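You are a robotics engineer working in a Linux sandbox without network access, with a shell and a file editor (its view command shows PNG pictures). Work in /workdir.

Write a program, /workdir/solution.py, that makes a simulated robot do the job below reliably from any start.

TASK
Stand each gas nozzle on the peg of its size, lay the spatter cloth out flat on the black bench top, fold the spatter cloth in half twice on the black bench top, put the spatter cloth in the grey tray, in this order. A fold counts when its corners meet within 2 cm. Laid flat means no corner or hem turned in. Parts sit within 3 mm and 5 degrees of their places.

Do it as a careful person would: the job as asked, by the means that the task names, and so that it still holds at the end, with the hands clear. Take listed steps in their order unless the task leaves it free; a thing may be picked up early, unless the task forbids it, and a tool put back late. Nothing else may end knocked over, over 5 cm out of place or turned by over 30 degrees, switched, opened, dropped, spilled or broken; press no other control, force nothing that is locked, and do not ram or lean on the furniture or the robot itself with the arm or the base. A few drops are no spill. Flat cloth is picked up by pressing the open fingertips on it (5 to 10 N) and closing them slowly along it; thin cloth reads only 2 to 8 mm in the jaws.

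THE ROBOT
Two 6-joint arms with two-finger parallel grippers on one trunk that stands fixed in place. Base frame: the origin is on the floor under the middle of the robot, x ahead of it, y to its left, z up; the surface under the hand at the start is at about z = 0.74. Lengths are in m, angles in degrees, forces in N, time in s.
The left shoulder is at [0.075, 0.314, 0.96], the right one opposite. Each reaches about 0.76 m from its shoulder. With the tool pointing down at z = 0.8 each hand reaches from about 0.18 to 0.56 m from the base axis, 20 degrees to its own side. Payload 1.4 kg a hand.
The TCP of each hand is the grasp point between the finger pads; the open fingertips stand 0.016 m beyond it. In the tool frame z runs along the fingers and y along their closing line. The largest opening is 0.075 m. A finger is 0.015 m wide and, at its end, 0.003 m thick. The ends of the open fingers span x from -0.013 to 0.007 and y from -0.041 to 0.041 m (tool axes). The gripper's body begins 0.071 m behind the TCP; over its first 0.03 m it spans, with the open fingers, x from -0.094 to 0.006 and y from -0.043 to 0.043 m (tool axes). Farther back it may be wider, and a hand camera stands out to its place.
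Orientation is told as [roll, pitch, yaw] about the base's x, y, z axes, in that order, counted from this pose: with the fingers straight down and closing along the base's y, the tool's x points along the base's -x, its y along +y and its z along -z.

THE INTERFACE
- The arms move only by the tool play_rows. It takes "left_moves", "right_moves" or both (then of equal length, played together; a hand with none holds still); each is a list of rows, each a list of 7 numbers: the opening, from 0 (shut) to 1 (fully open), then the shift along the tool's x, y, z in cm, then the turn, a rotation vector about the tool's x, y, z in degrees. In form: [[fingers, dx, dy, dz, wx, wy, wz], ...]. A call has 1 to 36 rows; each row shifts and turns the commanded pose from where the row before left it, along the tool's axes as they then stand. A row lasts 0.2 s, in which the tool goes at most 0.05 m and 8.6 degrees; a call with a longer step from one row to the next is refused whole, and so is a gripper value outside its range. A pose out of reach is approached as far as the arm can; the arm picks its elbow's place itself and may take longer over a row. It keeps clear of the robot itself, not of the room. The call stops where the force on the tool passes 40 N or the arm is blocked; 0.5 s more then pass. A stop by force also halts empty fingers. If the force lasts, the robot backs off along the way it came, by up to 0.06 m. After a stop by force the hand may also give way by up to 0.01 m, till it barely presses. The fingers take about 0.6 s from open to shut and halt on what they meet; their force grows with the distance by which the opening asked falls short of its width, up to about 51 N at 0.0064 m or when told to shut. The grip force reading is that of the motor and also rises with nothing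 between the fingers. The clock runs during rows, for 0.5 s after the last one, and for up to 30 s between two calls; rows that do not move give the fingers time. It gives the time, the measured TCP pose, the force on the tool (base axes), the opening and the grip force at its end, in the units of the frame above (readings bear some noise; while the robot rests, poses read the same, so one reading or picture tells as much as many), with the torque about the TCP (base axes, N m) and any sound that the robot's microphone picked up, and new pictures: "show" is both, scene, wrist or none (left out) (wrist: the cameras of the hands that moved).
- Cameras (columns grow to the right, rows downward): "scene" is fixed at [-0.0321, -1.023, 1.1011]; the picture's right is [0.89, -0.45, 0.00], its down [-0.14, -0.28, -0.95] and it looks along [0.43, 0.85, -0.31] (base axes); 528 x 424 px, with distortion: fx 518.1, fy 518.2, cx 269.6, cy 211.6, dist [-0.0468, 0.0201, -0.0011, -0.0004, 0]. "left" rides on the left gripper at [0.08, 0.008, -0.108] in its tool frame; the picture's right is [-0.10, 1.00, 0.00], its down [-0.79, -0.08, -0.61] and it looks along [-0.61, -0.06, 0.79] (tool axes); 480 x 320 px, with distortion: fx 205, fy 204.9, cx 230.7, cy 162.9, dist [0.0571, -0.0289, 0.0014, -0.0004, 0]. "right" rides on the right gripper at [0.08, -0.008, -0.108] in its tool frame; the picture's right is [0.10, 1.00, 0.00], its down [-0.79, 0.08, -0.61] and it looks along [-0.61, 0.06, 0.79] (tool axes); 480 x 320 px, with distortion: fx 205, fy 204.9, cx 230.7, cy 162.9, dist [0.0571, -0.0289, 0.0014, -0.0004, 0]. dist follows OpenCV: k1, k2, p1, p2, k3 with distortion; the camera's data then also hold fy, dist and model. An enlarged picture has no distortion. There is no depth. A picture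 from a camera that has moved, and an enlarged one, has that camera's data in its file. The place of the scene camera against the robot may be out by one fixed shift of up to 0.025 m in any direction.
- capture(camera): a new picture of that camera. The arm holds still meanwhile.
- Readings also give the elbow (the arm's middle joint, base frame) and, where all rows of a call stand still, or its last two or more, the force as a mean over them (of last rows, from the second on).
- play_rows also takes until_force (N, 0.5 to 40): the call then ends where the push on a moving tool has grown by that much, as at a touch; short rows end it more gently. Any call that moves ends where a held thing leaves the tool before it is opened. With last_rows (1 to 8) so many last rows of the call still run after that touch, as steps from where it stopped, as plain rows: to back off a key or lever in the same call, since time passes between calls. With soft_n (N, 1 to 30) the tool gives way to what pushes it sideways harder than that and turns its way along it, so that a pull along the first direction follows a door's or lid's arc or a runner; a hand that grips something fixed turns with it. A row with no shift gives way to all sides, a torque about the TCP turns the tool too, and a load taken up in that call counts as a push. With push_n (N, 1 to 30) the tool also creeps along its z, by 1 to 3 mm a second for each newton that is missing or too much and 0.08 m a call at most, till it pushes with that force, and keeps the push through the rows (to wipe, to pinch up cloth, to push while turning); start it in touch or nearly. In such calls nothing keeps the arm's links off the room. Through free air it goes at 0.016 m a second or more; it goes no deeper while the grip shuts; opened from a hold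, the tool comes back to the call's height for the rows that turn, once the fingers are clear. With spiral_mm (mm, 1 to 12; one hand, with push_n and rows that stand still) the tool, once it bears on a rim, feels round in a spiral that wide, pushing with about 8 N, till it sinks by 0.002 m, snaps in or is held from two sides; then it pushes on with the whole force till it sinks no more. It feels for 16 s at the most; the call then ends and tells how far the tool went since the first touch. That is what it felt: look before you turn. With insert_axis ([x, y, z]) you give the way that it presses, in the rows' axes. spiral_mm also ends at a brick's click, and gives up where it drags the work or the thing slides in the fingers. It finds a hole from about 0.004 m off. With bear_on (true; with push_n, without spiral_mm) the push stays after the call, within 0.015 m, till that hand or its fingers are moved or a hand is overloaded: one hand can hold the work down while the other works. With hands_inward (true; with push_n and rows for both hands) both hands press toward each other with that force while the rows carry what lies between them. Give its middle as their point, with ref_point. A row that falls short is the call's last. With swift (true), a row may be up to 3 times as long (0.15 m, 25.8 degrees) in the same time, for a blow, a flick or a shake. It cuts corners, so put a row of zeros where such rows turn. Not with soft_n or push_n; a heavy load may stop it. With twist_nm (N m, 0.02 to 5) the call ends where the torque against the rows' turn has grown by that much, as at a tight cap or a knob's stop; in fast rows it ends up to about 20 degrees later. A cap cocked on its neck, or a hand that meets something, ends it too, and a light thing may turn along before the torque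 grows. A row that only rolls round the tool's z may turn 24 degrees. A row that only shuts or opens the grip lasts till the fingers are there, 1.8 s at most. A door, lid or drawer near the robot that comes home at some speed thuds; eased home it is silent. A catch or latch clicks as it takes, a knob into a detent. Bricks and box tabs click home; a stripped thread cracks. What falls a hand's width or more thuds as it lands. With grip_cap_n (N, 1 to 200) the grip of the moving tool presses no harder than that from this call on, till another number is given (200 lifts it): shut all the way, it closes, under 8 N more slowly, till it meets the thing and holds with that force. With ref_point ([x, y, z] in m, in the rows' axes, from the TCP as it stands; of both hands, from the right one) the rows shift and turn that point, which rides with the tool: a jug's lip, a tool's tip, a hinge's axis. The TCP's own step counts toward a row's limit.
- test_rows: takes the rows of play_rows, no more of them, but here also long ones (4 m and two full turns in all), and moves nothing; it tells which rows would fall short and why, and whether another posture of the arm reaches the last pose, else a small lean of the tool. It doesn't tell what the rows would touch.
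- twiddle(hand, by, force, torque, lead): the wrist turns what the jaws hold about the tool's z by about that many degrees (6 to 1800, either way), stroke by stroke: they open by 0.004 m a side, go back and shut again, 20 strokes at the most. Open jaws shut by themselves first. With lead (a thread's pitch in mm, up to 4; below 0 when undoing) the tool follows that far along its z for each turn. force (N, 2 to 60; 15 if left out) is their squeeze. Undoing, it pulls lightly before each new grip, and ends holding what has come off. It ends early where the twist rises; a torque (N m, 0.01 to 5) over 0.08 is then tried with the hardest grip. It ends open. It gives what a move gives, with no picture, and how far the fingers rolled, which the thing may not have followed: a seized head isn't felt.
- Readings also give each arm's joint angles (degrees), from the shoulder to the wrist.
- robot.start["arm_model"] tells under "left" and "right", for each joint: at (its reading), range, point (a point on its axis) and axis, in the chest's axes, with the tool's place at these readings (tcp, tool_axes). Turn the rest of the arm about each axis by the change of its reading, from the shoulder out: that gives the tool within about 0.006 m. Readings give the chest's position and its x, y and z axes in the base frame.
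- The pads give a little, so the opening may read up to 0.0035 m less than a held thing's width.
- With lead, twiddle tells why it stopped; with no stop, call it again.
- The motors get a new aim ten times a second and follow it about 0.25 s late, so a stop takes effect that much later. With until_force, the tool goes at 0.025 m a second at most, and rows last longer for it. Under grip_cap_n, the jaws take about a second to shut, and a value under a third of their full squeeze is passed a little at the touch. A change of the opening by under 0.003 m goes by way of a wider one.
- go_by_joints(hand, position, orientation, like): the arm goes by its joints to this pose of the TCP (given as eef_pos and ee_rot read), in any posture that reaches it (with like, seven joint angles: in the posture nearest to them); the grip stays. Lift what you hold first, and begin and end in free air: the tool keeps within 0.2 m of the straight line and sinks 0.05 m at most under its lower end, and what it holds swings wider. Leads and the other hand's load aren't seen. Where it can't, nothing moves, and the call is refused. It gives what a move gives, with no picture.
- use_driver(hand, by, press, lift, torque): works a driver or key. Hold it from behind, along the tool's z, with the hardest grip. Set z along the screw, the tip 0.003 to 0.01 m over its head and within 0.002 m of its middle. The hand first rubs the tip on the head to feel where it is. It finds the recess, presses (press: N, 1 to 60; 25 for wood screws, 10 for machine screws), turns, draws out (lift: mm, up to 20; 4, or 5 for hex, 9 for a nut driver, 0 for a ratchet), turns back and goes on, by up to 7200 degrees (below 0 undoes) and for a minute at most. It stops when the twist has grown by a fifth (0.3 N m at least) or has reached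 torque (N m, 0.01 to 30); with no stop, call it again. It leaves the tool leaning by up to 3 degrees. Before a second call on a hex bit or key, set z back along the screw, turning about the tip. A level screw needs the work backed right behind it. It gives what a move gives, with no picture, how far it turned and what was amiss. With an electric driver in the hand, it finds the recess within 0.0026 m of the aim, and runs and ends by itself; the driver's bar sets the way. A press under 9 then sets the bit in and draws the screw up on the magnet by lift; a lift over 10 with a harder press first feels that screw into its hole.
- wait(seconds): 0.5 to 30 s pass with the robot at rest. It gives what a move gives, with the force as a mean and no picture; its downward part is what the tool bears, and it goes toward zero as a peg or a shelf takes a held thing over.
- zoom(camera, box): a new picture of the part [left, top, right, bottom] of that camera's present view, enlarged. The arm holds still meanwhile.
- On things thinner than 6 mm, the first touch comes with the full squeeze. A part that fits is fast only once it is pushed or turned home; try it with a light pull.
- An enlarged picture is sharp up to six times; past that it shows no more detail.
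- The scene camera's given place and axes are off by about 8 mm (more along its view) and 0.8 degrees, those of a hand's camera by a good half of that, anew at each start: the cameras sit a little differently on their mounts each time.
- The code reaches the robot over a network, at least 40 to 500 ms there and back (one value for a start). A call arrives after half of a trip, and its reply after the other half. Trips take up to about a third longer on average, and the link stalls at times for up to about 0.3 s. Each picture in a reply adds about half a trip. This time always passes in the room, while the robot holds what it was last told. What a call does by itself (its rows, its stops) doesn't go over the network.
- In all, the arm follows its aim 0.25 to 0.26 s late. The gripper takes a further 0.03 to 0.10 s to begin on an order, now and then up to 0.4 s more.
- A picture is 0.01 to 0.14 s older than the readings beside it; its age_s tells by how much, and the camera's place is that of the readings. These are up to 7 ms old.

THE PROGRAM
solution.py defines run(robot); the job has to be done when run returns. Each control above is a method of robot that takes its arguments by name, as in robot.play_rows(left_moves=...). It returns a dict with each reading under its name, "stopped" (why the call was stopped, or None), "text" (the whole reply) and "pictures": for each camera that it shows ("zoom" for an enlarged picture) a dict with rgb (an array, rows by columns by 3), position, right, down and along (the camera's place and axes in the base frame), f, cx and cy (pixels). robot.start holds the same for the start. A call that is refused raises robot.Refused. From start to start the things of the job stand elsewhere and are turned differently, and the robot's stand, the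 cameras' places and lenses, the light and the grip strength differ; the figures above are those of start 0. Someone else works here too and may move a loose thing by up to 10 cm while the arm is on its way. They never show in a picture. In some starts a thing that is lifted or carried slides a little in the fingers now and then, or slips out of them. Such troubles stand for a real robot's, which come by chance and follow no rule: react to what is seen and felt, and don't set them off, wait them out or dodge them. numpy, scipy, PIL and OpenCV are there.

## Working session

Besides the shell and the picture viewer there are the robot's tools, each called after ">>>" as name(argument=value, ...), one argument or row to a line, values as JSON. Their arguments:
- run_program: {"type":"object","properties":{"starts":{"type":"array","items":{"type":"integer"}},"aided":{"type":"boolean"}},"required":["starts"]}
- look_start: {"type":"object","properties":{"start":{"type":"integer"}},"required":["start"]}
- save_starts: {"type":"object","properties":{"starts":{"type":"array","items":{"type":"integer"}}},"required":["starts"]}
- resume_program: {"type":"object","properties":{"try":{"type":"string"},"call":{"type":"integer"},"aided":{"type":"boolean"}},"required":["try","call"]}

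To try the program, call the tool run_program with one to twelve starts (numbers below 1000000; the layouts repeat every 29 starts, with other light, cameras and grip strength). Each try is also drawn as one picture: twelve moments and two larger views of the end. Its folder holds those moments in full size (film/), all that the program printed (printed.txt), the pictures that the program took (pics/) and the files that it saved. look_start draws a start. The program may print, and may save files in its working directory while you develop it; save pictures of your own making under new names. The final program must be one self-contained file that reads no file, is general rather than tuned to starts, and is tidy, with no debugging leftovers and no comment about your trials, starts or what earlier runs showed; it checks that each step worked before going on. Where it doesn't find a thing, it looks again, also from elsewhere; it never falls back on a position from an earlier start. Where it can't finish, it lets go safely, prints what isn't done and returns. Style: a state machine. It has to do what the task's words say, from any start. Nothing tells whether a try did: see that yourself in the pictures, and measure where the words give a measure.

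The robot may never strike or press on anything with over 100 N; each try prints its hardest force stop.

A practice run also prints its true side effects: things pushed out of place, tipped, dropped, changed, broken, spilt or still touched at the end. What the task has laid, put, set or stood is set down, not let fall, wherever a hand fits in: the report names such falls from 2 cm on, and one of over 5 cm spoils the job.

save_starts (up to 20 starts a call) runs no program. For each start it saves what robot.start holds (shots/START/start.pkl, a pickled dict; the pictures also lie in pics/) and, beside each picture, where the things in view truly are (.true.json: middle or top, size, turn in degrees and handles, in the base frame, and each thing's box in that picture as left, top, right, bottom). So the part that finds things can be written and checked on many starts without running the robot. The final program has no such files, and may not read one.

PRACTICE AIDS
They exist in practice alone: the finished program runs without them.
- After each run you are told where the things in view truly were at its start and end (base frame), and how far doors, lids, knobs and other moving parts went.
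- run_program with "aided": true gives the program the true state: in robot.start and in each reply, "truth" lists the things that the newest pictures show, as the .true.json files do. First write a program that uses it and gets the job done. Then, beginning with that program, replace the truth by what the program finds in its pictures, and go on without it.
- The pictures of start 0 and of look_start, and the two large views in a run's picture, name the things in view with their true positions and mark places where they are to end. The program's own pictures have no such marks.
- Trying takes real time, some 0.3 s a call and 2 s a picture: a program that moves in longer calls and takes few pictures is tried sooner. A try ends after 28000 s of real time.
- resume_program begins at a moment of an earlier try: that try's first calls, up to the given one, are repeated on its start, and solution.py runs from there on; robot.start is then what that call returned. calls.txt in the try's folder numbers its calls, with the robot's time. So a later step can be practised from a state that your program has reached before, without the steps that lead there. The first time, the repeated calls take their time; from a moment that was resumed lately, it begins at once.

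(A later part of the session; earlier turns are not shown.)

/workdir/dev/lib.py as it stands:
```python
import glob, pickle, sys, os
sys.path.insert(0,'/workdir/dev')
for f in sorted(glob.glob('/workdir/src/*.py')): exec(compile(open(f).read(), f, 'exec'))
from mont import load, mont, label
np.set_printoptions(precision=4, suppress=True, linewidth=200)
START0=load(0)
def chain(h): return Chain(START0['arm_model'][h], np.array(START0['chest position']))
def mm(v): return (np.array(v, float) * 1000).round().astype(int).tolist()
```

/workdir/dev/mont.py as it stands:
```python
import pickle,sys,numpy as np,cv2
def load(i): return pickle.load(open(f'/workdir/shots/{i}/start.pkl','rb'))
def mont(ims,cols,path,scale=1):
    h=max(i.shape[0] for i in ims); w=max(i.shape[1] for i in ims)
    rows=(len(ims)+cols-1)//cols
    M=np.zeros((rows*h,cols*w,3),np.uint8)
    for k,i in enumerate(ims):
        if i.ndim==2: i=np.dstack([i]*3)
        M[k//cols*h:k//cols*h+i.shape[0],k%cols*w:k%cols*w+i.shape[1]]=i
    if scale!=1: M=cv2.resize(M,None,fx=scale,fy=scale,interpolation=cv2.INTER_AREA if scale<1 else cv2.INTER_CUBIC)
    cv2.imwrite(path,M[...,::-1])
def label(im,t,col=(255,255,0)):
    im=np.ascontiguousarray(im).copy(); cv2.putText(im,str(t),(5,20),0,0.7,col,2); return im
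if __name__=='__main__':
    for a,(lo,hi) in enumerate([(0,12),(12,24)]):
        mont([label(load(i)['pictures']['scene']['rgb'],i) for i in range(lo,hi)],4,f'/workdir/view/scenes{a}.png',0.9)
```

```bash
cd /workdir; cat src/60_nozzles.py; cat src/40_hands.py
```

```text
# ---------------------------------------------------------------- standing the nozzles

def upright_grasp(size, foot, R):
    """The TCP that holds the round foot of an upright nozzle just behind the fingertips."""
    height = nozzle_height(size) / 4 + 0.0025 + 0.005 * length(R[:2, 2])
    return foot + UP * height - R[:, 2] * (TIP - 0.006)


def lying_grasp(nozzle, forward, tilt):
    """The pose that holds a lying nozzle across its foot; the hand faces the foot or, with -1, the mouth."""
    R = pointing(heading(-forward * nozzle.axis), tilt)
    middle = nozzle.p + nozzle.axis * 0.36 * nozzle_height(nozzle.size)
    p = middle - R[:, 2] * (TIP - 0.005)
    lowest = p[2] + R[2, 2] * TIP - 0.007 * abs(R[2, 0])
    return p + UP * max(0.0, middle[2] - nozzle_radius(nozzle.size) + 0.0045 - lowest), R


def nozzle_opening(size, room):
    return 2 * (nozzle_radius(size) + room)


class NozzleWork:
    """Finds the nozzles and stands them on their pegs with one hand."""

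    # along and across the strip, the hand's yaw
    LOOKS = [(-0.09, 0.15, 0), (0.07, 0.17, 60), (0.04, 0.15, -60), (-0.16, 0.26, 45),
             (0.0, 0.33, 60), (0.0, -0.08, -50), (-0.2, 0.02, 0), (0.14, 0.0, 0), (-0.05, 0.0, 80),
             (-0.05, 0.0, -80), (-0.14, -0.16, -40), (0.15, 0.35, 30), (-0.1, 0.45, 70)]
    HOVER = 0.075
    ROOMY = 0.008

    def __init__(self, arm, strip, room):
        self.arm, self.strip, self.room = arm, strip, room
        self.loose, self.seated = {}, set()
        self.clearance = self.origin = None
        self.looks = itertools.cycle(self.LOOKS)

    # ---- looking

    def look(self, around=None, margin=0.0):
        """A picture in which the nozzles on their pegs are covered."""
        view = self.arm.look(around, margin)
        for size in self.seated:
            view.hide(nozzle_rings(size)[0] * [1.3, 1.3, 1.1] + self.strip.seat(size))
        return view

    def search(self):
        """Looks round until every nozzle is accounted for."""
        for _ in self.LOOKS:
            if len(self.loose) + len(self.seated) == len(SIZES):
                break
            x, y, yaw = next(self.looks)
            pose = self.arm.viewpoint(self.strip.point(x, y), 0.3, yaw)
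            if pose is None:
                continue
            self.arm.travel(*pose, grip=1.0)
            view = self.look()
            self.room.add(view)
            self.clearance = self.room.clearances(low_things=False)
            for place in (patch.place for patch in brown_patches(view)):
                known = any(length((place - other.centre)[:2]) < 0.02 for other in self.loose.values())
                if not known and self.clearance([place])[0] > -0.01:
                    self.enter(self.identify(place))
        self.looks = itertools.cycle(self.LOOKS) if self.loose else self.looks

    def enter(self, nozzle):
        if nozzle is None or nozzle.size in self.seated:
            return
        if nozzle.upright and length(nozzle.p - self.strip.seat(nozzle.size)) < 0.007:
            self.seated.add(nozzle.size)
            self.loose.pop(nozzle.size, None)
        else:
            self.loose[nozzle.size] = nozzle

    def identify(self, place, margin=0.04, upright=False):
        """The nozzle that an enlarged picture shows near this place, or None."""
        for margin, within in ((margin, 0.025), (0.07, 0.045), (margin + 0.01, 0.025)):
            view = self.look([at(place, BENCH + 0.02)], margin)
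            patch = min(brown_patches(view), key=lambda patch: length((patch.place - place)[:2]), default=None)
            if patch is None or length((patch.place - place)[:2]) > within:
                continue
            place = patch.place
            if patch.whole and margin < 0.07:
                floor = BENCH + PLATE[2] if self.strip.covers(place) else FLOOR
                starts = place, likeness(view, patch, 19, UP, floor)[1]
                nozzle = max((standing_nozzle(view, start, floor) for start in starts), key=lambda fit: fit.worth)
                if not (upright and nozzle.share > 0.7):
                    fallen = fallen_nozzle(view, patch, floor, self.strip.covers(place, 0.02))
                    nozzle = fallen if fallen.worth > 1.5 * nozzle.worth else nozzle
                if nozzle.fits:
                    return nozzle
        return None

    # ---- planning

    def gap(self, size, p, R, room):
        """How clear of everything but this nozzle and its peg the open gripper stays at a pose."""
        body = gripper_points(nozzle_opening(size, room))
        points = body @ R.T + p
        heights = points[:, 2] - BENCH
        gaps = [0.012, (self.clearance(points) + 0.2 * heights).min() - 0.01,
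                heights[body[:, 2] < -0.05].min(),
                np.maximum(points[:, 0] - STAND[0], points[:, 2] - STAND[1]).min() + 0.008]
        if not self.strip.covers(p + R[:, 2] * 0.01):
            beside = np.abs((points - self.strip.p) @ self.strip.R) - PLATE * [0.5, 0.5, 1]
            gaps.append(beside.max(1).min())
        rods = [(other.p, other.axis, nozzle_radius(other.size), nozzle_height(other.size))
                for other in self.loose.values() if other.size != size]
        rods += [(self.strip.seat(other), UP, nozzle_radius(other), nozzle_height(other))
                 if other in self.seated else (self.strip.seat(other), UP, other / 2000, PEG_HEIGHT)
                 for other in SIZES if other != size]
        for foot, axis, radius, height in rods:
            along = (points - foot) @ axis
            beside = np.linalg.norm(np.cross(points - foot, axis), axis=1) - radius
            gaps.append(np.max([beside, along - height, -along], axis=0).min())
        return min(gaps)

    def way_out(self, R):
        """The way in which the hand comes and goes; leant back, it has to follow its fingers."""
        return UP if R[2, 0] <= 0 else -R[:, 2]

    def reaches(self, p, R):
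        return self.arm.reaches(p, R) and self.arm.reaches(p + self.way_out(R) * self.HOVER, R)

    def best_yaw(self, size, foot, tilt, room, liked):
        """The yaw that keeps the hand clearest of other things there, with that clearance."""
        outward, options = heading(foot - self.arm.chain.shoulder), []
        for yaw in outward + np.arange(-100, 101, 10):
            R = pointing(yaw, tilt)
            gap = self.gap(size, upright_grasp(size, foot, R), R, room)
            options.append((gap - abs(yaw - liked) * 3e-5, yaw))
        for gap, yaw in sorted(options, reverse=True):
            R = pointing(yaw, tilt)
            if self.reaches(upright_grasp(size, foot, R), R):
                return gap, yaw
        return -np.inf, outward

    def plan(self, nozzle):
        """The worth of the best way to move an upright nozzle, and the hand's axes at both ends."""
        seat, plans = self.strip.seat(nozzle.size), [(-np.inf, None, None)]
        for tilt in (0, 10, 20, 28, 35, 41, 46, 49):
            put_gap, put_yaw = self.best_yaw(nozzle.size, seat, tilt, 0.005, 0)
            if put_gap > -np.inf:
                gap, yaw = self.best_yaw(nozzle.size, nozzle.p, tilt, 0.008, put_yaw)
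                plans.append((min(gap, put_gap, self.ROOMY), pointing(yaw, tilt), pointing(put_yaw, tilt)))
                if plans[-1][0] >= self.ROOMY:
                    break
        return max(plans, key=lambda plan: plan[0])

    def choose(self):
        """The largest upright nozzle that can be taken freely, else the one with the most room."""
        options = [(-np.inf, None, None, None)]
        for size in sorted(self.loose, reverse=True):
            if self.loose[size].upright:
                options.append((*self.plan(self.loose[size]), self.loose[size]))
                if options[-1][0] >= self.ROOMY:
                    break
        return max(options, key=lambda option: option[0])

    def lying_grasps(self, nozzle):
        """The gap, the hand's facing and its tilt for each grasp in reach."""
        grasps = []
        for forward, tilt in itertools.product((1, -1), (-38, -32, -20, 0, 15, 28, 36, 41, 45)):
            pose = lying_grasp(nozzle, forward, tilt)
            if self.reaches(*pose):
                grasps.append((self.gap(nozzle.size, *pose, 0.006), forward, tilt))
        return grasps

    def settings(self, nozzle, grasp, tilt):
        """Free poses with this tilt that set the held nozzle down, each with the nozzle as it then is."""
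        foot, axis = grasp[1].T @ (nozzle.p - grasp[0]), grasp[1].T @ nozzle.axis
        places = [self.strip.point(x, y) for x in (-0.04, 0.02, -0.1, 0.08) for y in (0.14, 0.2, 0.1)]
        others = [other.centre for other in self.loose.values() if other.size != nozzle.size]
        for place, yaw in itertools.product(places, (0, 60, -60, 90, -90, 30, -30)):
            R, moved = pointing(yaw, tilt), copy.copy(nozzle)
            moved.axis = R @ axis
            moved.p = at(place, FLOOR + nozzle_radius(nozzle.size) * length(moved.axis[:2]))
            p = moved.p - R @ foot
            if (all(length((other - place)[:2]) > 0.06 for other in others)
                    and self.gap(nozzle.size, p, R, 0.008) > 0.004 and self.reaches(p, R)):
                yield (p, R), moved

    def righting(self, nozzle):
        """A grasp from which one turn of the hand stands the lying nozzle up, and that pose."""
        grasps = [grasp[1:] for grasp in self.lying_grasps(nozzle) if grasp[0] > 0.002]
        needed = np.degrees(np.arccos(nozzle.axis[2]))
        for swing, (forward, tilt) in itertools.product(needed - np.arange(5, 28, 3), grasps):
            if -38 <= tilt - forward * swing <= 47:
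                grasp = lying_grasp(nozzle, forward, tilt)
                for pose, _ in self.settings(nozzle, grasp, tilt - forward * swing):
                    return forward, tilt, pose
        return None

    def shifting(self, nozzle):
        """A grasp and a pose that lay the nozzle down where it can be stood up."""
        for gap, forward, tilt in sorted(self.lying_grasps(nozzle), reverse=True):
            if gap > -0.006:
                for pose, moved in self.settings(nozzle, lying_grasp(nozzle, forward, tilt), tilt):
                    if self.righting(moved):
                        return forward, tilt, pose
        return None

    # ---- handling

    def take(self, nozzle, grasp, room):
        """Picks the nozzle up at the pose grasp(nozzle); gives its foot and axis in the tool's axes."""
        arm, size = self.arm, nozzle.size
        p, R = grasp(nozzle)
        way = self.way_out(R)
        arm.travel(p + way * self.HOVER, R, nozzle_opening(size, room) / FULL_OPENING, height=0.84)
        for height in (0.033, 0.003):
            seen = self.identify(nozzle.centre, 0.034, nozzle.upright)
            if seen is None or seen.size != size or seen.axis @ nozzle.axis < 0.88:
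                del self.loose[size]
                self.enter(seen)
                raise Trouble(f'the {size} mm nozzle is not as it was seen before')
            nozzle = seen
            p, R = grasp(nozzle)
            arm.move(p + way * height, R, step=0.012, tries=1)
        arm.move(p, R, step=0.005, within=0.002)
        self.origin = p, R = arm.pose()
        arm.set_grip(0.0)
        del self.loose[size]
        if abs(arm.width - 2 * nozzle_radius(size) + 0.0014) > (0.003 if nozzle.upright else 0.0045):
            self.release()
            raise Trouble(f'the {size} mm nozzle is not in the fingers')
        arm.move(p + way * self.HOVER, R, step=0.02, tries=1)
        return R.T @ (nozzle.p - p) * [1, 0, 1], unit(R.T @ nozzle.axis * [1, 0, 1])

    def holds(self):
        return self.arm.grip == 0 and self.arm.width > 0.008

    def check_hold(self):
        if not self.holds():
            raise Trouble('the nozzle has slipped out')

    def creep(self, shift):
        self.arm.play([[0.0, *(self.arm.reading()[1].T @ shift * 100), 0, 0, 0]])

    def release(self):
        arm = self.arm
        p, R = arm.pose()
        width = max(arm.width, 0.02)
        arm.play([[(width + more) / FULL_OPENING, *STILL] for more in (0.005, 0.012, 0.012)])
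        arm.move(p + self.way_out(R) * 0.065, R, step=0.015, tries=1)

    def set_down(self, p, R):
        """Lowers the held nozzle till the bench bears it, and lets go."""
        arm = self.arm
        arm.travel(p + UP * 0.05, R, height=0.85)
        arm.move(p + UP * 0.012, R, step=0.012, within=0.004, tries=2)
        start = arm.pose()[0][2]
        for count in range(1, 11):
            self.creep(at(0.5 * (p - arm.pose()[0]), -0.002))
            if arm.pose()[0][2] - start + 0.002 * count > 0.005:
                break
        self.release()

    def put_down(self):
        """Takes a nozzle that the hand still holds back to where it was, and lifts the hand clear."""
        if self.holds():
            self.set_down(*self.origin)
        p, R = self.arm.pose()
        if p[2] < 0.82:
            self.arm.move(at(p, 0.84), R, step=0.02, tries=1)

    def aim(self, size, foot, axis):
        """The pose that seats the held nozzle, from pictures of the peg and of the fingers."""
        view = self.arm.look()
        fit = self.strip.fit(view, (0.002, 0.008), (6, 4, 3, 2))
        change = fit.x if fit.share > 0.4 and fit.hits > 30 else np.zeros(6)
        back = turn(change[3:]).T
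        top = view.p + back @ (self.strip.seat(size) + UP * PEG_HEIGHT - view.p - change[:3])
        p, R = view.tool_p, view.tool_R
        view = self.arm.look([p + R @ (foot + axis * 0.015)], 0.028)
        held = max((Nozzle(view, size, p + R @ foot, R @ axis, [shift, shift, 0.003, swing, swing, 0.001],
                           (20, 12, 7, 4, 2.5)) for shift, swing in ((0.001, 0.03), (0.003, 0.15))),
                   key=lambda held: held.worth * (1.0 if held.axis @ R @ axis > 0.998 else 0.85))
        if held.share > 0.45:
            foot, axis = R.T @ (held.p - p), R.T @ held.axis
        R = turn(np.cross(R @ axis, back @ UP)) @ R
        return top - UP * PEG_HEIGHT - R @ foot, R

    def line_up(self, top, R):
        """Brings the nozzle just over the peg's head; the soft joints need many small steps."""
        self.arm.move(top + UP * 0.01, R, step=0.004, tries=1)
        for _ in range(12):
            gap = top - self.arm.pose()[0]
            sink = np.clip(gap[2] + 0.0035, -0.002, 0.001)
            if length(gap[:2]) < 0.0007 and sink > -0.001:
                break
            self.creep(at(np.clip(0.55 * gap, -0.002, 0.002), sink))

    def feel_round(self, top, yaw):
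        """Slides the nozzle about on the peg's head till it drops."""
        arm, level = self.arm, self.arm.pose()[0][2]
        offsets = [direction(yaw + angle) * radius for radius, step in ((0.0015, 60), (0.003, 30))
                   for angle in range(180, 540, step)]
        for offset in offsets:
            for attempt in range(3):
                gap, force = (top - arm.pose()[0])[:2] + offset, arm.value('ft_force')[2]
                if attempt and length(gap) < 0.0006:
                    break
                self.creep(at(np.clip(0.7 * gap, -0.0015, 0.0015), -0.001 * (force < 3) + 0.0007 * (force > 7)))
                if arm.pose()[0][2] < level - 0.003 or not self.holds():
                    return

    def insert(self, home, R):
        """Lowers the nozzle over the peg; tells whether it went home."""
        arm, top = self.arm, home + UP * PEG_HEIGHT
        self.line_up(top, R)
        self.check_hold()
        start = arm.pose()[0][2]
        for count in range(1, 13):
            self.creep(at(0.5 * (top - arm.pose()[0]), -0.0015))
            if arm.pose()[0][2] < top[2] - 0.007:
                break
            if arm.pose()[0][2] - start + 0.0015 * count > 0.004:
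                self.feel_round(top, heading(-R[:, 0]))
                break
        for _ in range(10):
            level = arm.pose()[0][2]
            self.creep(-UP * (0.003 if level - home[2] > 0.004 else 0.002))
            if arm.value('ft_force')[2] > 7 and level - arm.pose()[0][2] < 0.001:
                break
        self.check_hold()
        level = arm.pose()[0][2]
        self.creep(UP * 0.003)
        return level - home[2] < 0.006

    def sits(self, size, place):
        """Whether an enlarged picture shows this nozzle down on its peg."""
        nozzle = standing_nozzle(self.look([place + UP * 0.02], 0.035), place, place[2], [size])
        return nozzle.fits and length(nozzle.p - place) < 0.006

    def seat(self, nozzle, take_R, put_R):
        arm, size = self.arm, nozzle.size
        foot, axis = self.take(nozzle, lambda seen: (upright_grasp(size, seen.p, take_R), take_R), 0.008)
        home, R = self.strip.seat(size) - put_R @ foot, put_R
        self.check_hold()
        arm.travel(home + UP * 0.065, R, height=0.84)
        for ahead in (0.0, -0.002, 0.002):
            self.check_hold()
            arm.move(home + UP * (PEG_HEIGHT + 0.018), R, step=0.012, within=0.004, tries=2)
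            self.check_hold()
            home, R = self.aim(size, foot, axis)
            if self.insert(home + at(direction(heading(-R[:, 0])) * ahead, 0), R):
                break
        else:
            raise Trouble(f'the {size} mm nozzle does not go on its peg')
        p, R = arm.pose()
        self.release()
        if not self.sits(size, at(p + R @ foot, self.strip.seat(size)[2])):
            raise Trouble(f'the {size} mm nozzle is not seen on its peg')
        self.seated.add(size)

    def stand_up(self, nozzle):
        """Stands a lying nozzle on the bench, or else lays it where that can be done."""
        plan = self.righting(nozzle) or self.shifting(nozzle)
        if plan is None:
            raise Trouble(f'the {nozzle.size} mm nozzle lies out of reach')
        forward, tilt, (p, R) = plan
        foot, _ = self.take(nozzle, lambda seen: lying_grasp(seen, forward, tilt), 0.006)
        self.check_hold()
        self.set_down(p, R)
        self.enter(self.identify(p + R @ foot))

    def move_one(self):
        worth, take_R, put_R, nozzle = self.choose()
        lying = [other for other in self.loose.values() if not other.upright]
        if lying and worth < 0.003:
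            self.stand_up(max(lying, key=lambda other: max(self.lying_grasps(other), default=(-1,))))
        elif worth > -0.01:
            self.seat(nozzle, take_R, put_R)
        else:
            raise Trouble('no nozzle can be taken')


# ---------------------------------------------------------------- handling cloth

STILL = [0.0] * 6


class Hands:
    """One or two arms that move in step."""

    def __init__(self, *arms):
        self.arms, self.link = arms, arms[0].link

    def follow(self, legs, grip, step=0.03, **options):
        """Goes through legs of one pose for each arm."""
        counts, last = [], [arm.pose() for arm in self.arms]
        legs = [[arm.eased(np.asarray(p, float), R) for arm, (p, R) in zip(self.arms, leg)] for leg in legs]
        for leg in legs:
            counts.append(max(row_count(np.subtract(p, p0), turn_vector(R0.T @ R), step)
                              for (p0, R0), (p, R) in zip(last, leg)))
            last = leg
        return self.link.play({arm: arm.rows([(*leg[k], grip) for leg in legs], counts=counts)
                               for k, arm in enumerate(self.arms)}, **options)

    def go(self, legs, grip, step=0.03):
        """Like follow, but makes sure that the hands get there."""
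        for _ in range(3):
            stopped = self.follow(legs, grip, step)
            if stopped:
                raise Trouble(f'a move was stopped: {stopped}')
            gaps = [length(arm.pose()[0] - p) for arm, (p, _) in zip(self.arms, legs[-1])]
            if max(gaps) < 0.025:
                return
            legs = legs[-1:]
        raise Trouble('the hands do not get to their places')

    def hover(self, goals, height, opening):
        """Brings the fingertips over (place, axes), by way of a safe height."""
        ends = [tips_at(place, height, R) for place, R in goals]
        poses, legs = [arm.pose() for arm in self.arms], []
        if max(length((p - end)[:2]) for (p, _), (end, _) in zip(poses, ends)) > 0.06:
            legs.append([(raised(p, max(p[2], 0.86)), R) for p, R in poses])
            legs.append([([max(end[0], 0.3), end[1] + 0.02 * arm.side, 0.87], R)
                         for arm, (end, R) in zip(self.arms, ends)])
        self.go(legs + [ends], opening / FULL_OPENING, 0.045)

    def nudge(self, changes, grip, count):
        """Rows that shift and turn each arm's command by a small change (base axes)."""
        moves = {}
        for arm, change in zip(self.arms, changes):
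            R = arm.reading()[1]
            moves[arm] = [[grip, *(R.T @ change[:3] * 100 / count),
                           *np.degrees(R.T @ change[3:] / count)]] * count
        return moves

    def play(self, *parts):
        return self.link.play({arm: sum((part[arm] for part in parts), []) for arm in self.arms})

    def grips(self, values):
        return {arm: [[value, *STILL] for value in values] for arm in self.arms}

    def press(self, goals, opening, force, top):
        """Sets the open fingertips down at (place, axes) so that both bear alike."""
        grip = opening / FULL_OPENING
        slopes = [R[2, 1] for _, R in goals]
        goals = [(place, turn(rolling_axis(R) * arm.roll) @ R)
                 for arm, (place, R) in zip(self.arms, goals)]
        for height, step in ((0.04, 0.03), (0.012, 0.015), (0.012, 0.015)):
            self.follow([[tips_at(place, top + height, R) for place, R in goals]], grip, step)
        gaps = [np.r_[tips_at(place, top, R)[0] - arm.pose()[0], turn_vector(R @ arm.pose()[1].T)]
                for arm, (place, R) in zip(self.arms, goals)]
        presses = [arm.yielding(force) for arm in self.arms]
        self.play(self.nudge(gaps, grip, 4), self.nudge(presses, grip, 6), self.grips([grip] * 2))
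        rolls = [0.0] * len(self.arms)
        for _ in range(7):
            changes = []
            for k, arm in enumerate(self.arms):
                lack, lean = force - arm.value('ft_force')[2], arm.tip_moment()
                uneven = abs(lean) > 0.25 * force * opening and lack < force / 2
                if uneven and rolls[k] is not None:
                    turned = rolls[k] * lean < 0
                    roll = -rolls[k] / 2 if turned else rolls[k] or np.sign(lean) * 0.011
                    rolls[k] = roll if abs(roll) > 0.004 else None
                else:
                    roll = 0.0
                changes.append(arm.yielding(np.clip(lack, -6, 6) * (abs(lack) > 2))
                               + np.r_[0, 0, 0, rolling_axis(arm.pose()[1]) * roll])
            if not np.any(changes):
                break
            self.play(self.nudge(changes, grip, 2), self.grips([grip]))
        for arm, slope in zip(self.arms, slopes):
            arm.roll = float(np.clip(arm.pose()[1][2, 1] - slope, -0.035, 0.035))
        return presses

    def closing(self, arm, count, draw, rise):
        """Rows that shut the jaws; with a draw, that fingertip stands still and higher by the rise."""
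        R, width = arm.reading()[1], arm.width
        widths = np.linspace(width, 0, count + 1)
        rolls = np.diff(np.minimum(rise / np.maximum(widths, 0.001), 0.18)) * np.sign(R[:2, 1] @ draw)
        rows = []
        for grip, roll in zip(widths[1:] / FULL_OPENING, rolls):
            swing = rolling_axis(R) * roll
            shift = at(draw, 0) * width / 2 / count - np.cross(swing, R[:, 2] * TIP)
            rows.append([min(grip, 1.0), *(R.T @ shift * 100), *np.degrees(R.T @ swing)])
            R = turn(swing) @ R
        return rows

    def pinch(self, goals, opening, force=8.0, top=0.002, draws=None, rise=0.0):
        """Presses the open fingertips on the cloth and shuts them slowly along it."""
        presses = self.press(goals, opening, force, top)
        draws = draws or [np.zeros(2)] * len(self.arms)
        for _ in range(3):
            count = int(max(arm.width for arm in self.arms) / 0.0045) + 1
            closing = {arm: self.closing(arm, count, draw, rise) for arm, draw in zip(self.arms, draws)}
            if not self.play(closing, self.grips([0.0] * 2)):
                break
            again = self.nudge(presses, 0.0, 4)
            self.play({arm: [[arm.width / FULL_OPENING, *row[1:]] for row in rows]
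                       for arm, rows in again.items()})
        self.play(self.nudge([-press for press in presses], 0.0, 3))

    def let_go(self, opening=0.04, rise=0.08):
        grip = opening / FULL_OPENING
        self.play(self.grips([grip * share for share in (0.25, 0.5, 0.75, 1, 1)]))
        self.rise(rise, grip)

    def rise(self, height, grip):
        poses = [arm.pose() for arm in self.arms]
        self.follow([[(p + UP * 0.025, R) for p, R in poses],
                     [(raised(p, p[2] + height), R) for p, R in poses]], grip, 0.02)

    def set_down(self, goals, top, force):
        """Brings the shut fingertips down on the cloth at (place, axes) to bear with this force."""
        for _ in range(2):
            self.follow([[tips_at(place, top + 0.012, R) for place, R in goals]], 0.0, 0.015)
        changes = [np.r_[0, 0, BENCH + top - arm.tips()[2], 0, 0, 0] + arm.yielding(force)
                   for arm in self.arms]
        self.play(self.nudge(changes, 0.0, 5), self.grips([0.0] * 2))

    def lift_off(self, force, height=0.09):
        self.play(self.nudge([np.r_[0, 0, 0.006, 0, 0, 0] - arm.yielding(force)
                              for arm in self.arms], 0.0, 3))
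        self.rise(height, 0.0)

    def slide(self, legs, top, force=4.0):
        """Presses the shut fingertips on the cloth and takes it through legs of (place, axes)."""
        self.hover(legs[0], 0.06, 0.0)
        self.set_down(legs[0], top, force)
        for leg in legs[1:]:
            lacks = [np.clip(force - arm.value('ft_force')[2], -4, 3) for arm in self.arms]
            goals = [tips_at(place, arm.tips()[2] - BENCH, R) for arm, (place, R) in zip(self.arms, leg)]
            extra = [arm.yielding(0.7 * lack) for arm, lack in zip(self.arms, lacks)]
            self.follow([[(p + more[:3], turn(more[3:]) @ R)
                          for (p, R), more in zip(goals, extra)]], 0.0, 0.012)
        self.lift_off(force)
```

```bash
cd /workdir; ls runs/089; ls runs/089/* | head -60; cat dev/yj.py; cat dev/pk.py | head -40
```

```text
# the Job with true states logged
def cs(v): return str(v).replace(', ', ',')
def K(tag=''): return y.cloth(tag, log)
def short(k): return cs(mm(np.array([length((k[i] - k[i-3])[:2]) for i in range(4)]) - [LONG, SHORT] * 2))
def rel(k, way):
    k = k.copy(); k[:, :2] = k[:, :2] @ np.array([way, across(way)]).T; return k
def g1(k): return cs(mm(k[0, :2] - k[3, :2])) + cs(mm(k[1, :2] - k[2, :2]))
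def g2(k, yaw=None):
    k = rel(k, direction(J.lie[1] if yaw is None else yaw)); o = k[1] * [1, 1, 0] + [0, 0, .74]
    return f'M{max(mm([length(a-b) for a in k for b in k]))} ' + ''.join(cs(mm(k[i] - o)) for i in (0, 3, 2))
PW = []
def say(t):
    both(f'#{y.spy.n}', t, *PW); PW.clear()
def setup(y, cal=True):
    global J, both
    old = both
    def both(*a): (log if ' pinch' in str(a[0]) else old)(*a)
    wrap(Hands, 'pinch', lambda h, r, *a, **k: PW.append('/'.join(str(m1(arm.width)) for arm in h.arms)))
    def seen(c): return cs(mm(side_lengths(c))) + f'b{max(mm([q.blunt for q in c]))}'
    def flat(j, r):
        k = K('flat')
        if j.cloth.passes: say(f'{j.cloth.passes[-1][0]}{"".join(map(str, j.cloth.wiped))}{"d"*j.cloth.drawn} L{short(k)} s{seen(j.corners)}')
    wrap(Job, 'check_flat', flat)
    def half(j, r):
        k = K('half'); log('  seen', seen(j.corners))
        if r != j.fold_second: say(f'f1 {g1(k)} s{seen(j.corners)} {r.__name__[:6]}')
    wrap(Job, 'check_halved', half)
    wrap(Job, 'fold_second', lambda j, r: say(f'f2 y{round(j.lie[1])} ' + g2(K('f2'))))
    def held(w, *a): y.L.look(); K('held')
    wrap(ClothWork, 'shed', before=held)
    wrap(Job, 'wipe', lambda j, r: y.L.look([at(J.corners[3].p, BENCH)], .05))
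    def quart(j, r):
        k = K('q'); log('  seen', seen(j.corners))
        (log if r == j.turn_to_tray else say)(f'q {g2(k)} s{seen(j.corners)} {r.__name__[:6]}')
    wrap(Job, 'check_quartered', quart)
    def carried(w, r, hands, *a):
        if J.done == 4: y.R.look(); log('   carried', g2(K('carried'), w.room.tray.yaw + 90))
    wrap(ClothWork, 'carry', carried)
    def pinched(h, r, *a, **k):
        if J.done == 4: y.R.look(); log('   pinched', g2(K('pinched')))
    wrap(Hands, 'pinch', pinched)
    def tray(j, r):
        k = K('tray'); t = j.cloth.room.tray; say(f'tray {g2(k, t.yaw + 90)} out{mm(np.abs((k[:, :2] - t.p) @ np.array([t.way, across(t.way)]).T).max())} done{j.done}')
    wrap(Job, 'check_tray', tray)
    def surveyed(j, r):
        pickle.dump((y.L.offsets, y.L.shift, y.R.offsets, y.R.shift, j.nozzles.strip.pose), open('cal.pkl', 'wb'))
    wrap(Job, 'survey', surveyed)
    wrap(Job, 'find_tray', before=lambda j: say(f'noz t{round(time.time() - T0)}'))
    J = Job(y.spy); y.L, y.R, y.link = J.left, J.right, J.left.link
    wrap(Job, 'free_hands', before=lambda j: log(f'#{y.spy.n} FREE', traceback.format_exc()))
    if cal: y.calibrate(); J.nozzles = NozzleWork(y.L, y.strip, y.room)
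    return J
#!/usr/bin/env python3
# pk.py out cols scale run:idx,idx,... (indices into log.pkl pictures, negative ok; 'all' or a:b)
import sys,pickle,cv2,glob
sys.path.insert(0,'/workdir/dev')
from mont import mont,label
out,cols,sc=sys.argv[1],int(sys.argv[2]),float(sys.argv[3]); ims=[]
for a in sys.argv[4:]:
    run,sel=a.split('=')
    P=pickle.load(open(f'/workdir/runs/{run}/log.pkl','rb'))
    if ':' in sel: lo,hi=sel.split(':'); S=P[int(lo or 0):int(hi) if hi else None]
    elif sel[0]=='#': S=[p for p in P if p['n'] in map(int,sel[1:].split(','))]
    else: S=[P[int(i)] for i in sel.split(',')]
    for p in S:
        im=p['rgb']
        if im.shape[0]!=320: im=cv2.resize(im,(int(im.shape[1]*320/im.shape[0]),320),interpolation=cv2.INTER_AREA)
        ims.append(label(im.copy(),f"{run.split('start')[-1]} #{p['n']} {p['cam'][0]}"))
mont(ims,cols,f'/workdir/view/{out}.png',sc)ls: cannot access 'runs/089': No such file or directory
ls: cannot access 'runs/089/*': No such file or directory
```

```bash
cd /workdir; cat src/30_arm.py
```

```text
# ---------------------------------------------------------------- arms

class Chain:
    """The kinematics of one arm."""

    def __init__(self, model, chest):
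        self.moving = [k for k, axis in enumerate(model['axis']) if length(axis) > 0.5]
        self.rest = np.radians(model['at'])[self.moving]
        self.low, self.high = np.radians(model['range'])[self.moving].T
        self.points = np.array(model['point'])[self.moving] + chest
        self.axes = np.array([unit(model['axis'][k]) for k in self.moving])
        self.tcp = np.array(model['tcp']) + chest
        self.tool = Rotation.from_matrix(np.array(model['tool_axes']).T).as_matrix()
        self.shoulder = self.points[0]

    def forward(self, joints):
        R, t, axes, points = np.eye(3), np.zeros(3), [], []
        for axis, point, angle in zip(self.axes, self.points, joints - self.rest):
            axes.append(R @ axis)
            points.append(R @ point + t)
            step = turn(axis * angle)
            R, t = R @ step, t + R @ (point - step @ point)
        p = R @ self.tcp + t
        return p, R @ self.tool, np.vstack([np.cross(axes, p - np.array(points)).T, np.array(axes).T])

    def solve(self, p, R):
        """Joint angles for this pose and whether they reach it."""
        azimuth = heading(p - self.shoulder)
        swing = np.radians([azimuth, azimuth - heading(np.cross(R[:, 1], UP))])
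        joints = np.radians([0.0, 30.0, 90.0, 50.0, 90.0, 0.0])
        joints[0] = swing[0] * self.axes[0, 2]
        joints[5] = swing[1] * self.axes[0, 2]
        previous = np.inf
        for count in range(25):
            now, axes, jacobian = self.forward(joints)
            error = np.r_[p - now, 0.2 * cv2.Rodrigues(R @ axes.T)[0].ravel()]
            if length(error) < 5e-4 or (count > 5 and length(error) > 0.97 * previous):
                break
            previous = length(error)
            jacobian[3:] *= 0.2
            step = np.linalg.solve(jacobian.T @ jacobian + 2e-5 * np.eye(6), jacobian.T @ error)
            joints = np.clip(joints + step * min(1.0, 0.5 / np.abs(step).max()), self.low, self.high)
        return joints, length(error) < 5e-4


def tips_at(place, height, R):
    """The TCP pose that puts the fingertips this high over a place on the bench."""
    return at(place, BENCH + height) - R[:, 2] * TIP, R


def clear_of_stand(eye, place):
    """Whether the robot's stand leaves the view of this place on the bench free."""
    share = (STAND[1] - BENCH) / max(eye[2] - BENCH, 0.01)
    return place[0] + (eye[0] - place[0]) * share > STAND[0]


def least_tilt(place, yaw):
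    """With the fingertips on the bench near the robot's stand, the camera clears it only tilted back."""
    behind = 0.105 * direction(yaw)[0] + 0.03 * abs(direction(yaw)[1])
    return -5 if place[0] - behind < STAND[0] + 0.005 else 0


def raised(p, z):
    """The point raised to this height, and moved ahead if the camera would meet a shoulder."""
    return np.array([max(p[0], 0.26) if abs(p[1]) < 0.42 else p[0], p[1], z])


def rolling_axis(R):
    """The level axis about which a turn raises one fingertip against the other."""
    return unit(np.cross(R[:, 1], UP))


def row_count(shift, swing, step):
    return int(max(1, np.ceil(length(shift) / step), np.ceil(np.degrees(length(swing)) / 7.5)))


class Arm:
    """One arm with its camera. Poses are the true ones, as far as they are known."""

    SIGMA = np.r_[[0.02] * 6, [0.004] * 3, [0.025] * 3, [0.001] * 3, [0.012] * 3]
    STIFFNESS = np.array([80.0, 80.0, 80.0, 10.0, 10.0, 10.0])  # of the joints, N m per radian

    def __init__(self, link, name):
        start = link.robot.start
        self.link, self.name = link, name
        self.side = 1 if name == 'left' else -1
        self.chain = Chain(link.model[name], np.array(start['chest position']))
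        self.grip = min(1.0, self.width / FULL_OPENING)
        self.offsets = np.zeros(len(self.SIGMA))  # of the joints, in base axes, in tool axes
        self.shift = np.zeros(3)  # of the fingers against the camera
        self.roll = 0.0  # at which both fingertips last bore alike
        p, R = self.reading()
        self.lens = View(link.picture(name))
        self.mount_p, self.mount_R = R.T @ (self.lens.p - p), R.T @ self.lens.R

    def value(self, key):
        return self.link.reading[f'{self.name}_{key}']

    @property
    def width(self):
        return self.value('gripper_width')

    def reading(self):
        return np.array(self.value('eef_pos')), from_angles(*self.value('ee_rot'))

    def joints(self):
        return np.radians(self.value('joint angles'))[self.chain.moving]

    def error_basis(self, joints):
        _, R, jacobian = self.chain.forward(joints)
        return np.hstack([jacobian, np.eye(6), np.kron(np.eye(2), R)])

    def pose(self):
        p, R = self.reading()
        error = self.error_basis(self.joints()) @ self.offsets
        return p + error[:3], turn(error[3:]) @ R

    def as_read(self, p, R):
        error = self.error_basis(self.chain.solve(p, R)[0]) @ self.offsets
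        return p - error[:3], turn(-error[3:]) @ R

    def reaches(self, p, R):
        """Whether the pose lies in reach with some room to every limit."""
        chain = self.chain
        joints, solved = chain.solve(np.asarray(p, float), R)
        if solved:
            joints, solved = chain.solve(*self.as_read(p, R))
        room = np.minimum(joints - chain.low, chain.high - joints).min()
        return solved and room > np.radians(4) and joints[2] > np.radians(36)

    def tips(self):
        p, R = self.pose()
        return p + R[:, 2] * TIP

    def camera(self):
        p, R = self.pose()
        return p + R @ (self.mount_p - self.shift)

    def bodies(self):
        """Convex pieces that cover the gripper and its camera."""
        p, R = self.pose()
        wrist = np.array(list(itertools.product((-0.1, 0.11), (-0.06, 0.06), (-0.06, -0.2))))
        return [body @ R.T + p for body in gripper_bodies(self.width) + [wrist]]

    def yielding(self, force):
        """The change of the command that makes the tool press down where it stands."""
        jacobian = self.chain.forward(self.joints())[2]
        return -force * (jacobian / self.STIFFNESS) @ jacobian[2]

    def tip_moment(self):
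        """The torque that tells which fingertip bears more."""
        R = self.pose()[1]
        moment = np.array(self.value('moment')) - np.cross(R[:, 2] * TIP, self.value('ft_force'))
        return float(moment @ rolling_axis(R))

    def rows(self, path, step=0.04, counts=None):
        """Rows through the poses (p, R, grip) of a path; counts fixes the rows of each leg."""
        rows, (p, R) = [], self.reading()
        for leg, (goal_p, goal_R, grip) in enumerate(path):
            goal_p, goal_R = self.as_read(np.asarray(goal_p, float), goal_R)
            swing = turn_vector(R.T @ goal_R)
            number = counts[leg] if counts else row_count(goal_p - p, swing, step)
            for k in range(number):
                shift = (R @ turn(swing * k / number)).T @ (goal_p - p) * 100 / number
                rows.append([grip, *shift, *np.degrees(swing / number)])
            p, R = goal_p, goal_R
        return rows

    def play(self, rows, **options):
        return self.link.play({self: rows}, **options)

    def move(self, p, R=None, grip=None, step=0.04, within=0.012, tries=3):
        """Goes straight to a pose, and on until it is there; tells whether it got there."""
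        R = self.pose()[1] if R is None else R
        grip = self.grip if grip is None else grip
        for _ in range(tries):
            self.play(self.rows([(p, R, grip)], step))
            now_p, now_R = self.pose()
            if length(now_p - p) < within and length(turn_vector(now_R.T @ R)) < 0.02 + 3 * within:
                return True
        return False

    def travel(self, p, R, grip=None, height=0.87):
        """Goes to a pose in free air, by way of a safe height."""
        grip = self.grip if grip is None else grip
        for way_up in (at, raised):
            self.play(self.rows(self.path_to(p, R, grip, height, way_up), 0.045))
            if length(self.pose()[0] - p) < 0.05:
                break
        return length(self.pose()[0] - p) < 0.012 or self.move(p, R, grip, tries=2)

    def path_to(self, p, R, grip, height, way_up):
        now_p, now_R = self.pose()
        path = []
        if now_p[2] < height - 0.015:
            path.append((way_up(now_p, height), now_R, self.grip))
        if now_p[0] < 0.27 and abs(now_p[1]) < 0.3 and length((p - now_p)[:2]) > 0.1:
            path.append(([0.29, now_p[1], max(height, now_p[2])], now_R, self.grip))
        start_yaw, end_yaw = (heading(np.cross(axes[:, 1], UP)) for axes in (now_R, R))
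        if abs(start_yaw - end_yaw) > 120:
            middle = at((now_p + p) / 2, max(height, (now_p[2] + p[2]) / 2))
            path.append((middle, pointing((start_yaw + end_yaw) / 2, 10), grip))
        if p[2] < height - 0.015:
            path.append((at(p, height), R, grip))
        return path + [(p, R, grip)]

    def set_grip(self, opening, **options):
        return self.play([[opening / FULL_OPENING, 0, 0, 0, 0, 0, 0]], **options)

    def park(self):
        place = at(self.chain.shoulder + [0.17, 0.18 * self.side, 0], 0.96)
        if length(self.pose()[0] - place) > 0.03:
            self.travel(place, pointing(25 * self.side), 1.0, height=0.9)

    def leaning(self, p, R, lean):
        """The axes R leant away from the shoulder, which lengthens the reach."""
        outward = unit(at(p - self.chain.shoulder, 0))
        return turn(np.cross(outward, UP) * np.radians(lean)) @ R

    def eased(self, p, R):
        """The pose leant about its fingertips as little as the reach asks."""
        tips = p + R[:, 2] * TIP
        for lean in range(0, 61, 3):
            axes = self.leaning(tips, R, lean)
            if self.reaches(tips - axes[:, 2] * TIP, axes):
                return tips - axes[:, 2] * TIP, axes
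        return p, R

    def viewpoint(self, target, distance, yaw, lowest=0.86):
        """A pose in reach from which the camera sees the target above the fingers."""
        sight = self.mount_p + self.mount_R @ unit([0.0, -0.42, 1.0]) * distance
        options = [(lean, off) for lean in (0, 8, 16, 24, 32, 40, 48, -10)
                   for off in (0, 15, -15, 30, -30, 50, -50)]
        for lean, off in sorted(options, key=lambda o: abs(o[0]) + 0.6 * abs(o[1])):
            R = self.leaning(target, pointing(yaw + off), lean)
            p = target - R @ sight
            p = at(p, max(p[2], lowest))
            if self.reaches(p, R):
                return p, R
        return None

    def vantage(self, places, farthest):
        """The pose, no farther ahead than this, that shows these places best past the shut fingers."""
        lens = copy.copy(self.lens)
        lens.p, lens.R, lens.hidden = self.mount_p - self.shift, self.mount_R, np.zeros_like(lens.hidden)
        for body in gripper_bodies(0.0):
            lens.hide(body)
        free = cv2.distanceTransform(np.pad(1 - lens.hidden[1:-1, 1:-1], 1), cv2.DIST_L2, 5)
        points, options = np.c_[places, np.full(len(places), BENCH)], []
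        for yaw, lean in itertools.product(range(-90, 91, 15), (0, 10, 20)):
            R = self.leaning(points.mean(0), pointing(yaw), lean)
            for x, y in itertools.product(np.arange(0.22, farthest, 0.04), np.arange(-0.16, 0.17, 0.04)):
                p = np.array([x, places[:, 1].mean() + y, 0.99])
                eye = p + R @ lens.p
                room = map_coordinates(free, lens.pixels((points - p) @ R)[:, ::-1].T, order=0)
                room = np.minimum(room, 15) * clear_of_stand(eye, points.T)
                options.append((room.min() + room.mean() - 40 * np.linalg.norm(points - eye, axis=1).max(), p, R))
        for _, p, R in sorted(options, key=lambda option: -option[0]):
            if self.reaches(p, R):
                return p, R
        raise Trouble(f'the {self.name} hand finds no place to look from')

    def look_at(self, target, distance, yaw):
        pose = self.viewpoint(target, distance, yaw)
        if pose is None:
            return None
        self.travel(*pose, grip=1.0)
        return self.look()

    def tilted(self, place, yaw):
        """The least tilted axes with a level closing line for work at a place on the bench."""
        for tilt in range(least_tilt(place, yaw), 81, 4):
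            R = pointing(yaw, tilt)
            if all(self.reaches(*tips_at(place, height, R)) for height in (0.0, 0.08)):
                return R
        raise Trouble(f'the {self.name} hand does not reach the cloth')

    def stretched(self, place, height, R):
        """The pose with the fingertips over the place, leant as far as the reach asks."""
        for lean in range(0, 81, 4):
            pose = tips_at(place, height, self.leaning(at(place, 0), R, lean))
            if self.reaches(*pose):
                return pose
        raise Trouble(f'the {self.name} hand does not reach far enough')

    def reach_out(self, p, yaw, grip=1.0):
        self.travel(*self.stretched(p, p[2] - BENCH - TIP, pointing(yaw)), grip=grip)

    def look_from(self, p, yaw, grip=1.0):
        self.reach_out(p, yaw, grip)
        return self.look()

    def look(self, around=None, margin=0.0):
        """A picture, enlarged to the given points if there are any."""
        box = None
        if around is not None:
            lens = copy.copy(self.lens)
            lens.p, lens.R = self.camera(), self.pose()[1] @ self.mount_R
            pixels = np.clip(lens.pixels(around), 0, lens.size)
            pad = 2 * margin * lens.f / max(0.08, lens.local(around)[:, 2].mean())
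            size = lens.size * np.clip(((np.ptp(pixels, axis=0) + pad) / lens.size).max(), 0.2, 0.9)
            corner = np.clip((pixels.min(0) + pixels.max(0) - size) / 2, 0, lens.size - size)
            box = [int(value) for value in (*corner, *(corner + size))]
        view = View(self.link.picture(self.name, box), self.lens.cast)
        view.read_R = view.R @ self.mount_R.T
        view.read_p = view.p - view.read_R @ self.mount_p
        view.arm, view.basis, view.opening = self, self.error_basis(self.joints()), self.width
        return self.placed(view)

    def placed(self, view):
        """The view with its camera where it is now believed to have been."""
        error = view.basis @ self.offsets
        view.tool_p, view.tool_R = view.read_p + error[:3], turn(error[3:]) @ view.read_R
        view.p = view.tool_p + view.tool_R @ (self.mount_p - self.shift)
        view.R = view.tool_R @ self.mount_R
        view.hidden = np.zeros_like(view.hidden)
        for body in gripper_bodies(view.opening):
            view.hide(body @ view.tool_R.T + view.tool_p)
        return view

    def find_fingers(self, views):
        """Measures how the camera sits on its mount from views with the fingers open."""
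        light = np.mean([view.light for view in views], axis=0)
        shift, share = finger_shift(views[0], light, self.mount_R.T, -self.mount_R.T @ self.mount_p,
                                    views[0].opening)
        if share > 0.6:
            self.shift = shift
        return share > 0.6


class Link:
    """The calls to the robot and its latest readings."""

    def __init__(self, robot):
        self.robot, self.reading = robot, robot.start
        self.model = robot.start['arm_model']

    def picture(self, camera, box=None):
        if box is None:
            return self.robot.capture(camera=camera)['pictures'][camera]
        return self.robot.zoom(camera=camera, box=box)['pictures']['zoom']

    def play(self, moves, **options):
        """Plays the rows of one or both arms; tells why they were stopped, if they were."""
        for first in range(0, len(next(iter(moves.values()))), 36):
            part = {arm: [[float(value) for value in row] for row in rows[first:first + 36]]
                    for arm, rows in moves.items()}
            self.reading = self.robot.play_rows(
                **{f'{arm.name}_moves': rows for arm, rows in part.items()}, **options)
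            for arm, rows in part.items():
                arm.grip = rows[-1][0]
            if self.reading['stopped']:
                return self.reading['stopped']
        return None

    def wait(self, seconds):
        self.reading = self.robot.wait(seconds=seconds)


class Calibration:
    """Estimates the strip's place and both arms' offsets from all views of the strip."""

    LOOSENESS = np.diag(np.r_[[0.0012] * 3, [0.004] * 3] ** 2)

    def __init__(self, arms, strip):
        self.arms, self.first, self.strip = arms, strip, strip
        self.equations = []

    def add(self, view, fit):
        self.add_all([(view, fit)])

    def add_all(self, sightings):
        """Takes in fits of the strip to views that their arms have just placed."""
        self.equations += [self.equation(view, fit) for view, fit in sightings]
        sigma = np.r_[Arm.SIGMA, Arm.SIGMA, 0.05, 0.05, 0.2]
        matrix = np.diag(sigma ** -2) + sum(a.T @ w @ a for a, w, _ in self.equations)
        state = np.linalg.solve(matrix, sum(a.T @ w @ b for a, w, b in self.equations))
        for arm, offsets in zip(self.arms, state[:-3].reshape(2, -1)):
            arm.offsets = offsets
        self.strip = Strip(*(self.first.pose + state[-3:]))

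    def equation(self, view, fit):
        arm, count = view.arm, len(Arm.SIGMA)
        to_tool = lever(view.tool_p - view.p)
        from_tool = np.linalg.inv(to_tool)
        information = from_tool.T @ fit.information @ from_tool
        information = np.linalg.solve(np.eye(6) + information @ self.LOOSENESS, information)
        sliding = lever(view.tool_p - self.strip.p)[:, [0, 1, 5]]
        row = np.zeros((6, 2 * count + 3))
        row[:, count * self.arms.index(arm):][:, :count] = view.basis
        row[:, -3:] = -sliding
        seen = (to_tool @ fit.x + view.basis @ arm.offsets
                - sliding @ (self.strip.pose - self.first.pose))
        return row, information, seen
```

```bash
cd /workdir; ls runs | tail -30; ls runs/089*54* runs/089*54*/film; cat runs/089*54*/printed.txt; cat runs/089*56*/printed.txt; cat dev/top.py
```

```text
087_start10
087_start13
087_start17
087_start21
087_start26
087_start5
088_start13
088_start14
088_start15
088_start16
088_start17
088_start19
088_start21
088_start22
088_start26
088_start28
088_start7
088_start9
089_start29
089_start31
089_start33
089_start35
089_start37
089_start40
089_start41
089_start47
089_start49
089_start52
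089_start54
089_start56
runs/089_start54:
cal.pkl
calls.txt
film
film.png
log.pkl
log.txt
pics
printed.txt
solution.py

runs/089_start54/film:
00_0s.png
01_19s.png
02_46s.png
03_63s.png
04_85s.png
05_100s.png
06_126s.png
07_149s.png
08_188s.png
09_220s.png
10_272s.png
11_311s.png
move_nozzle: the 25 mm nozzle is not as it was seen before
move_nozzle: the 25 mm nozzle is not seen on its peg
move_nozzle: the 16 mm nozzle is not as it was seen before
move_nozzle: the 10 mm nozzle lies out of reach
move_nozzle: the 10 mm nozzle lies out of reach
move_nozzle: the 10 mm nozzle lies out of reach
move_nozzle: the 10 mm nozzle lies out of reach
move_nozzle: the 10 mm nozzle lies out of reach
move_nozzle: the 10 mm nozzle lies out of reach
move_nozzle: the 10 mm nozzle lies out of reach
move_nozzle: the 10 mm nozzle lies out of reach
move_nozzle: the 10 mm nozzle lies out of reach
Not done: stand the nozzles on their pegs; lay the cloth flat; fold the cloth once; fold the cloth twice; put the cloth in the tray
real 374
move_nozzle: the 16 mm nozzle is not seen on its peg
move_nozzle: the 13 mm nozzle is not seen on its peg
#448 noz t446
#498 s L[-21,-5,-4,-1] s[418,352,441,346]b5 2.2 2.4
#529 n L[-2,0,-5,5] s[440,352,437,350]b6 2.4/2.2
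fold_first: the hands do not reach far enough
#555 s L[-13,-343,-8,-316] s[438,170,436,176]b21 2.6/2.6
#592 s L[-56,-313,-19,-304] s[408,151,412,142]b15 0.0/2.2 2.6
#615 s L[-76,-295,-25,-302] s[361,104,421,150]b19 4.0/2.2
Not done: lay the cloth flat; fold the cloth once; fold the cloth twice; put the cloth in the tray
real 1074
# top.py out cols run=#n,n ... : rectified views with true corners
import sys; exec(open('/workdir/dev/lib.py').read())
import re
class Fake:
    def __init__(s, P): s.P = P; s.start = dict(START0, **P[0]['state']); s.start['arm_model'] = START0['arm_model']
def rig(run):
    P = pickle.load(open(f'/workdir/runs/{run}/log.pkl', 'rb')); k = int(run.split('start')[-1])
    cal = glob.glob(f'/workdir/runs/{run}/cal.pkl') or sorted(glob.glob(f'/workdir/runs/*_start{k}/cal.pkl'))
    cal = pickle.load(open(cal[-1], 'rb')); link = Link(Fake(P)); arms = {}
    for h, off, sh in (('left', cal[0], cal[1]), ('right', cal[2], cal[3])):
        p = next(p for p in P if p['cam'] == h and p['box'] is None); link.reading = p['state']; link.picture = lambda *a, p=p: p
        arms[h] = Arm(link, h); arms[h].offsets, arms[h].shift = off, sh
    def view(p):
        link.reading = p['state']; link.picture = lambda *a: p
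        return arms[p['cam']].look()
    return P, view, arms, Strip(*cal[4])
def truth(P, n):
    for p in sorted(P, key=lambda p: abs(p['n'] - n + .1)):
        for t in p['truth'] or []:
            if 'own_corners' in t: return np.array(t['own_corners'])
if __name__ == '__main__':
    ims = []
    for a in sys.argv[3:]:
        run, sel = a.split('='); P, view, _, _ = rig(run)
        for p in P:
            if p['n'] in map(int, sel[1:].split(',')) and p['cam'] != 'scene':
                v = view(p); K = truth(P, p['n']); y0 = round(K[1, 1] - .23, 2)
                g = Grid((.26, y0), (.68, y0 + .3), .001); im, seen = v.from_above(v.rgb, g, .745); im = im.copy(); im[~seen] //= 4
                for x in np.arange(.3, .68, .05): im[int(g.cell([[x, 0]])[0][0]), ::4] = 255
                for i, q in enumerate(K): cv2.circle(im, tuple(g.cell(q[None, :2])[0][::-1].round().astype(int).tolist()), 3, [(255,0,0),(0,255,0),(0,255,255),(255,0,255)][i], -1)
                ims.append(label(np.ascontiguousarray(im[::-1, ::-1]), f"{run.split('start')[-1]} #{p['n']} {p['cam'][0]}"))
    mont(ims, int(sys.argv[2]), f'/workdir/view/{sys.argv[1]}.png', 1)
```

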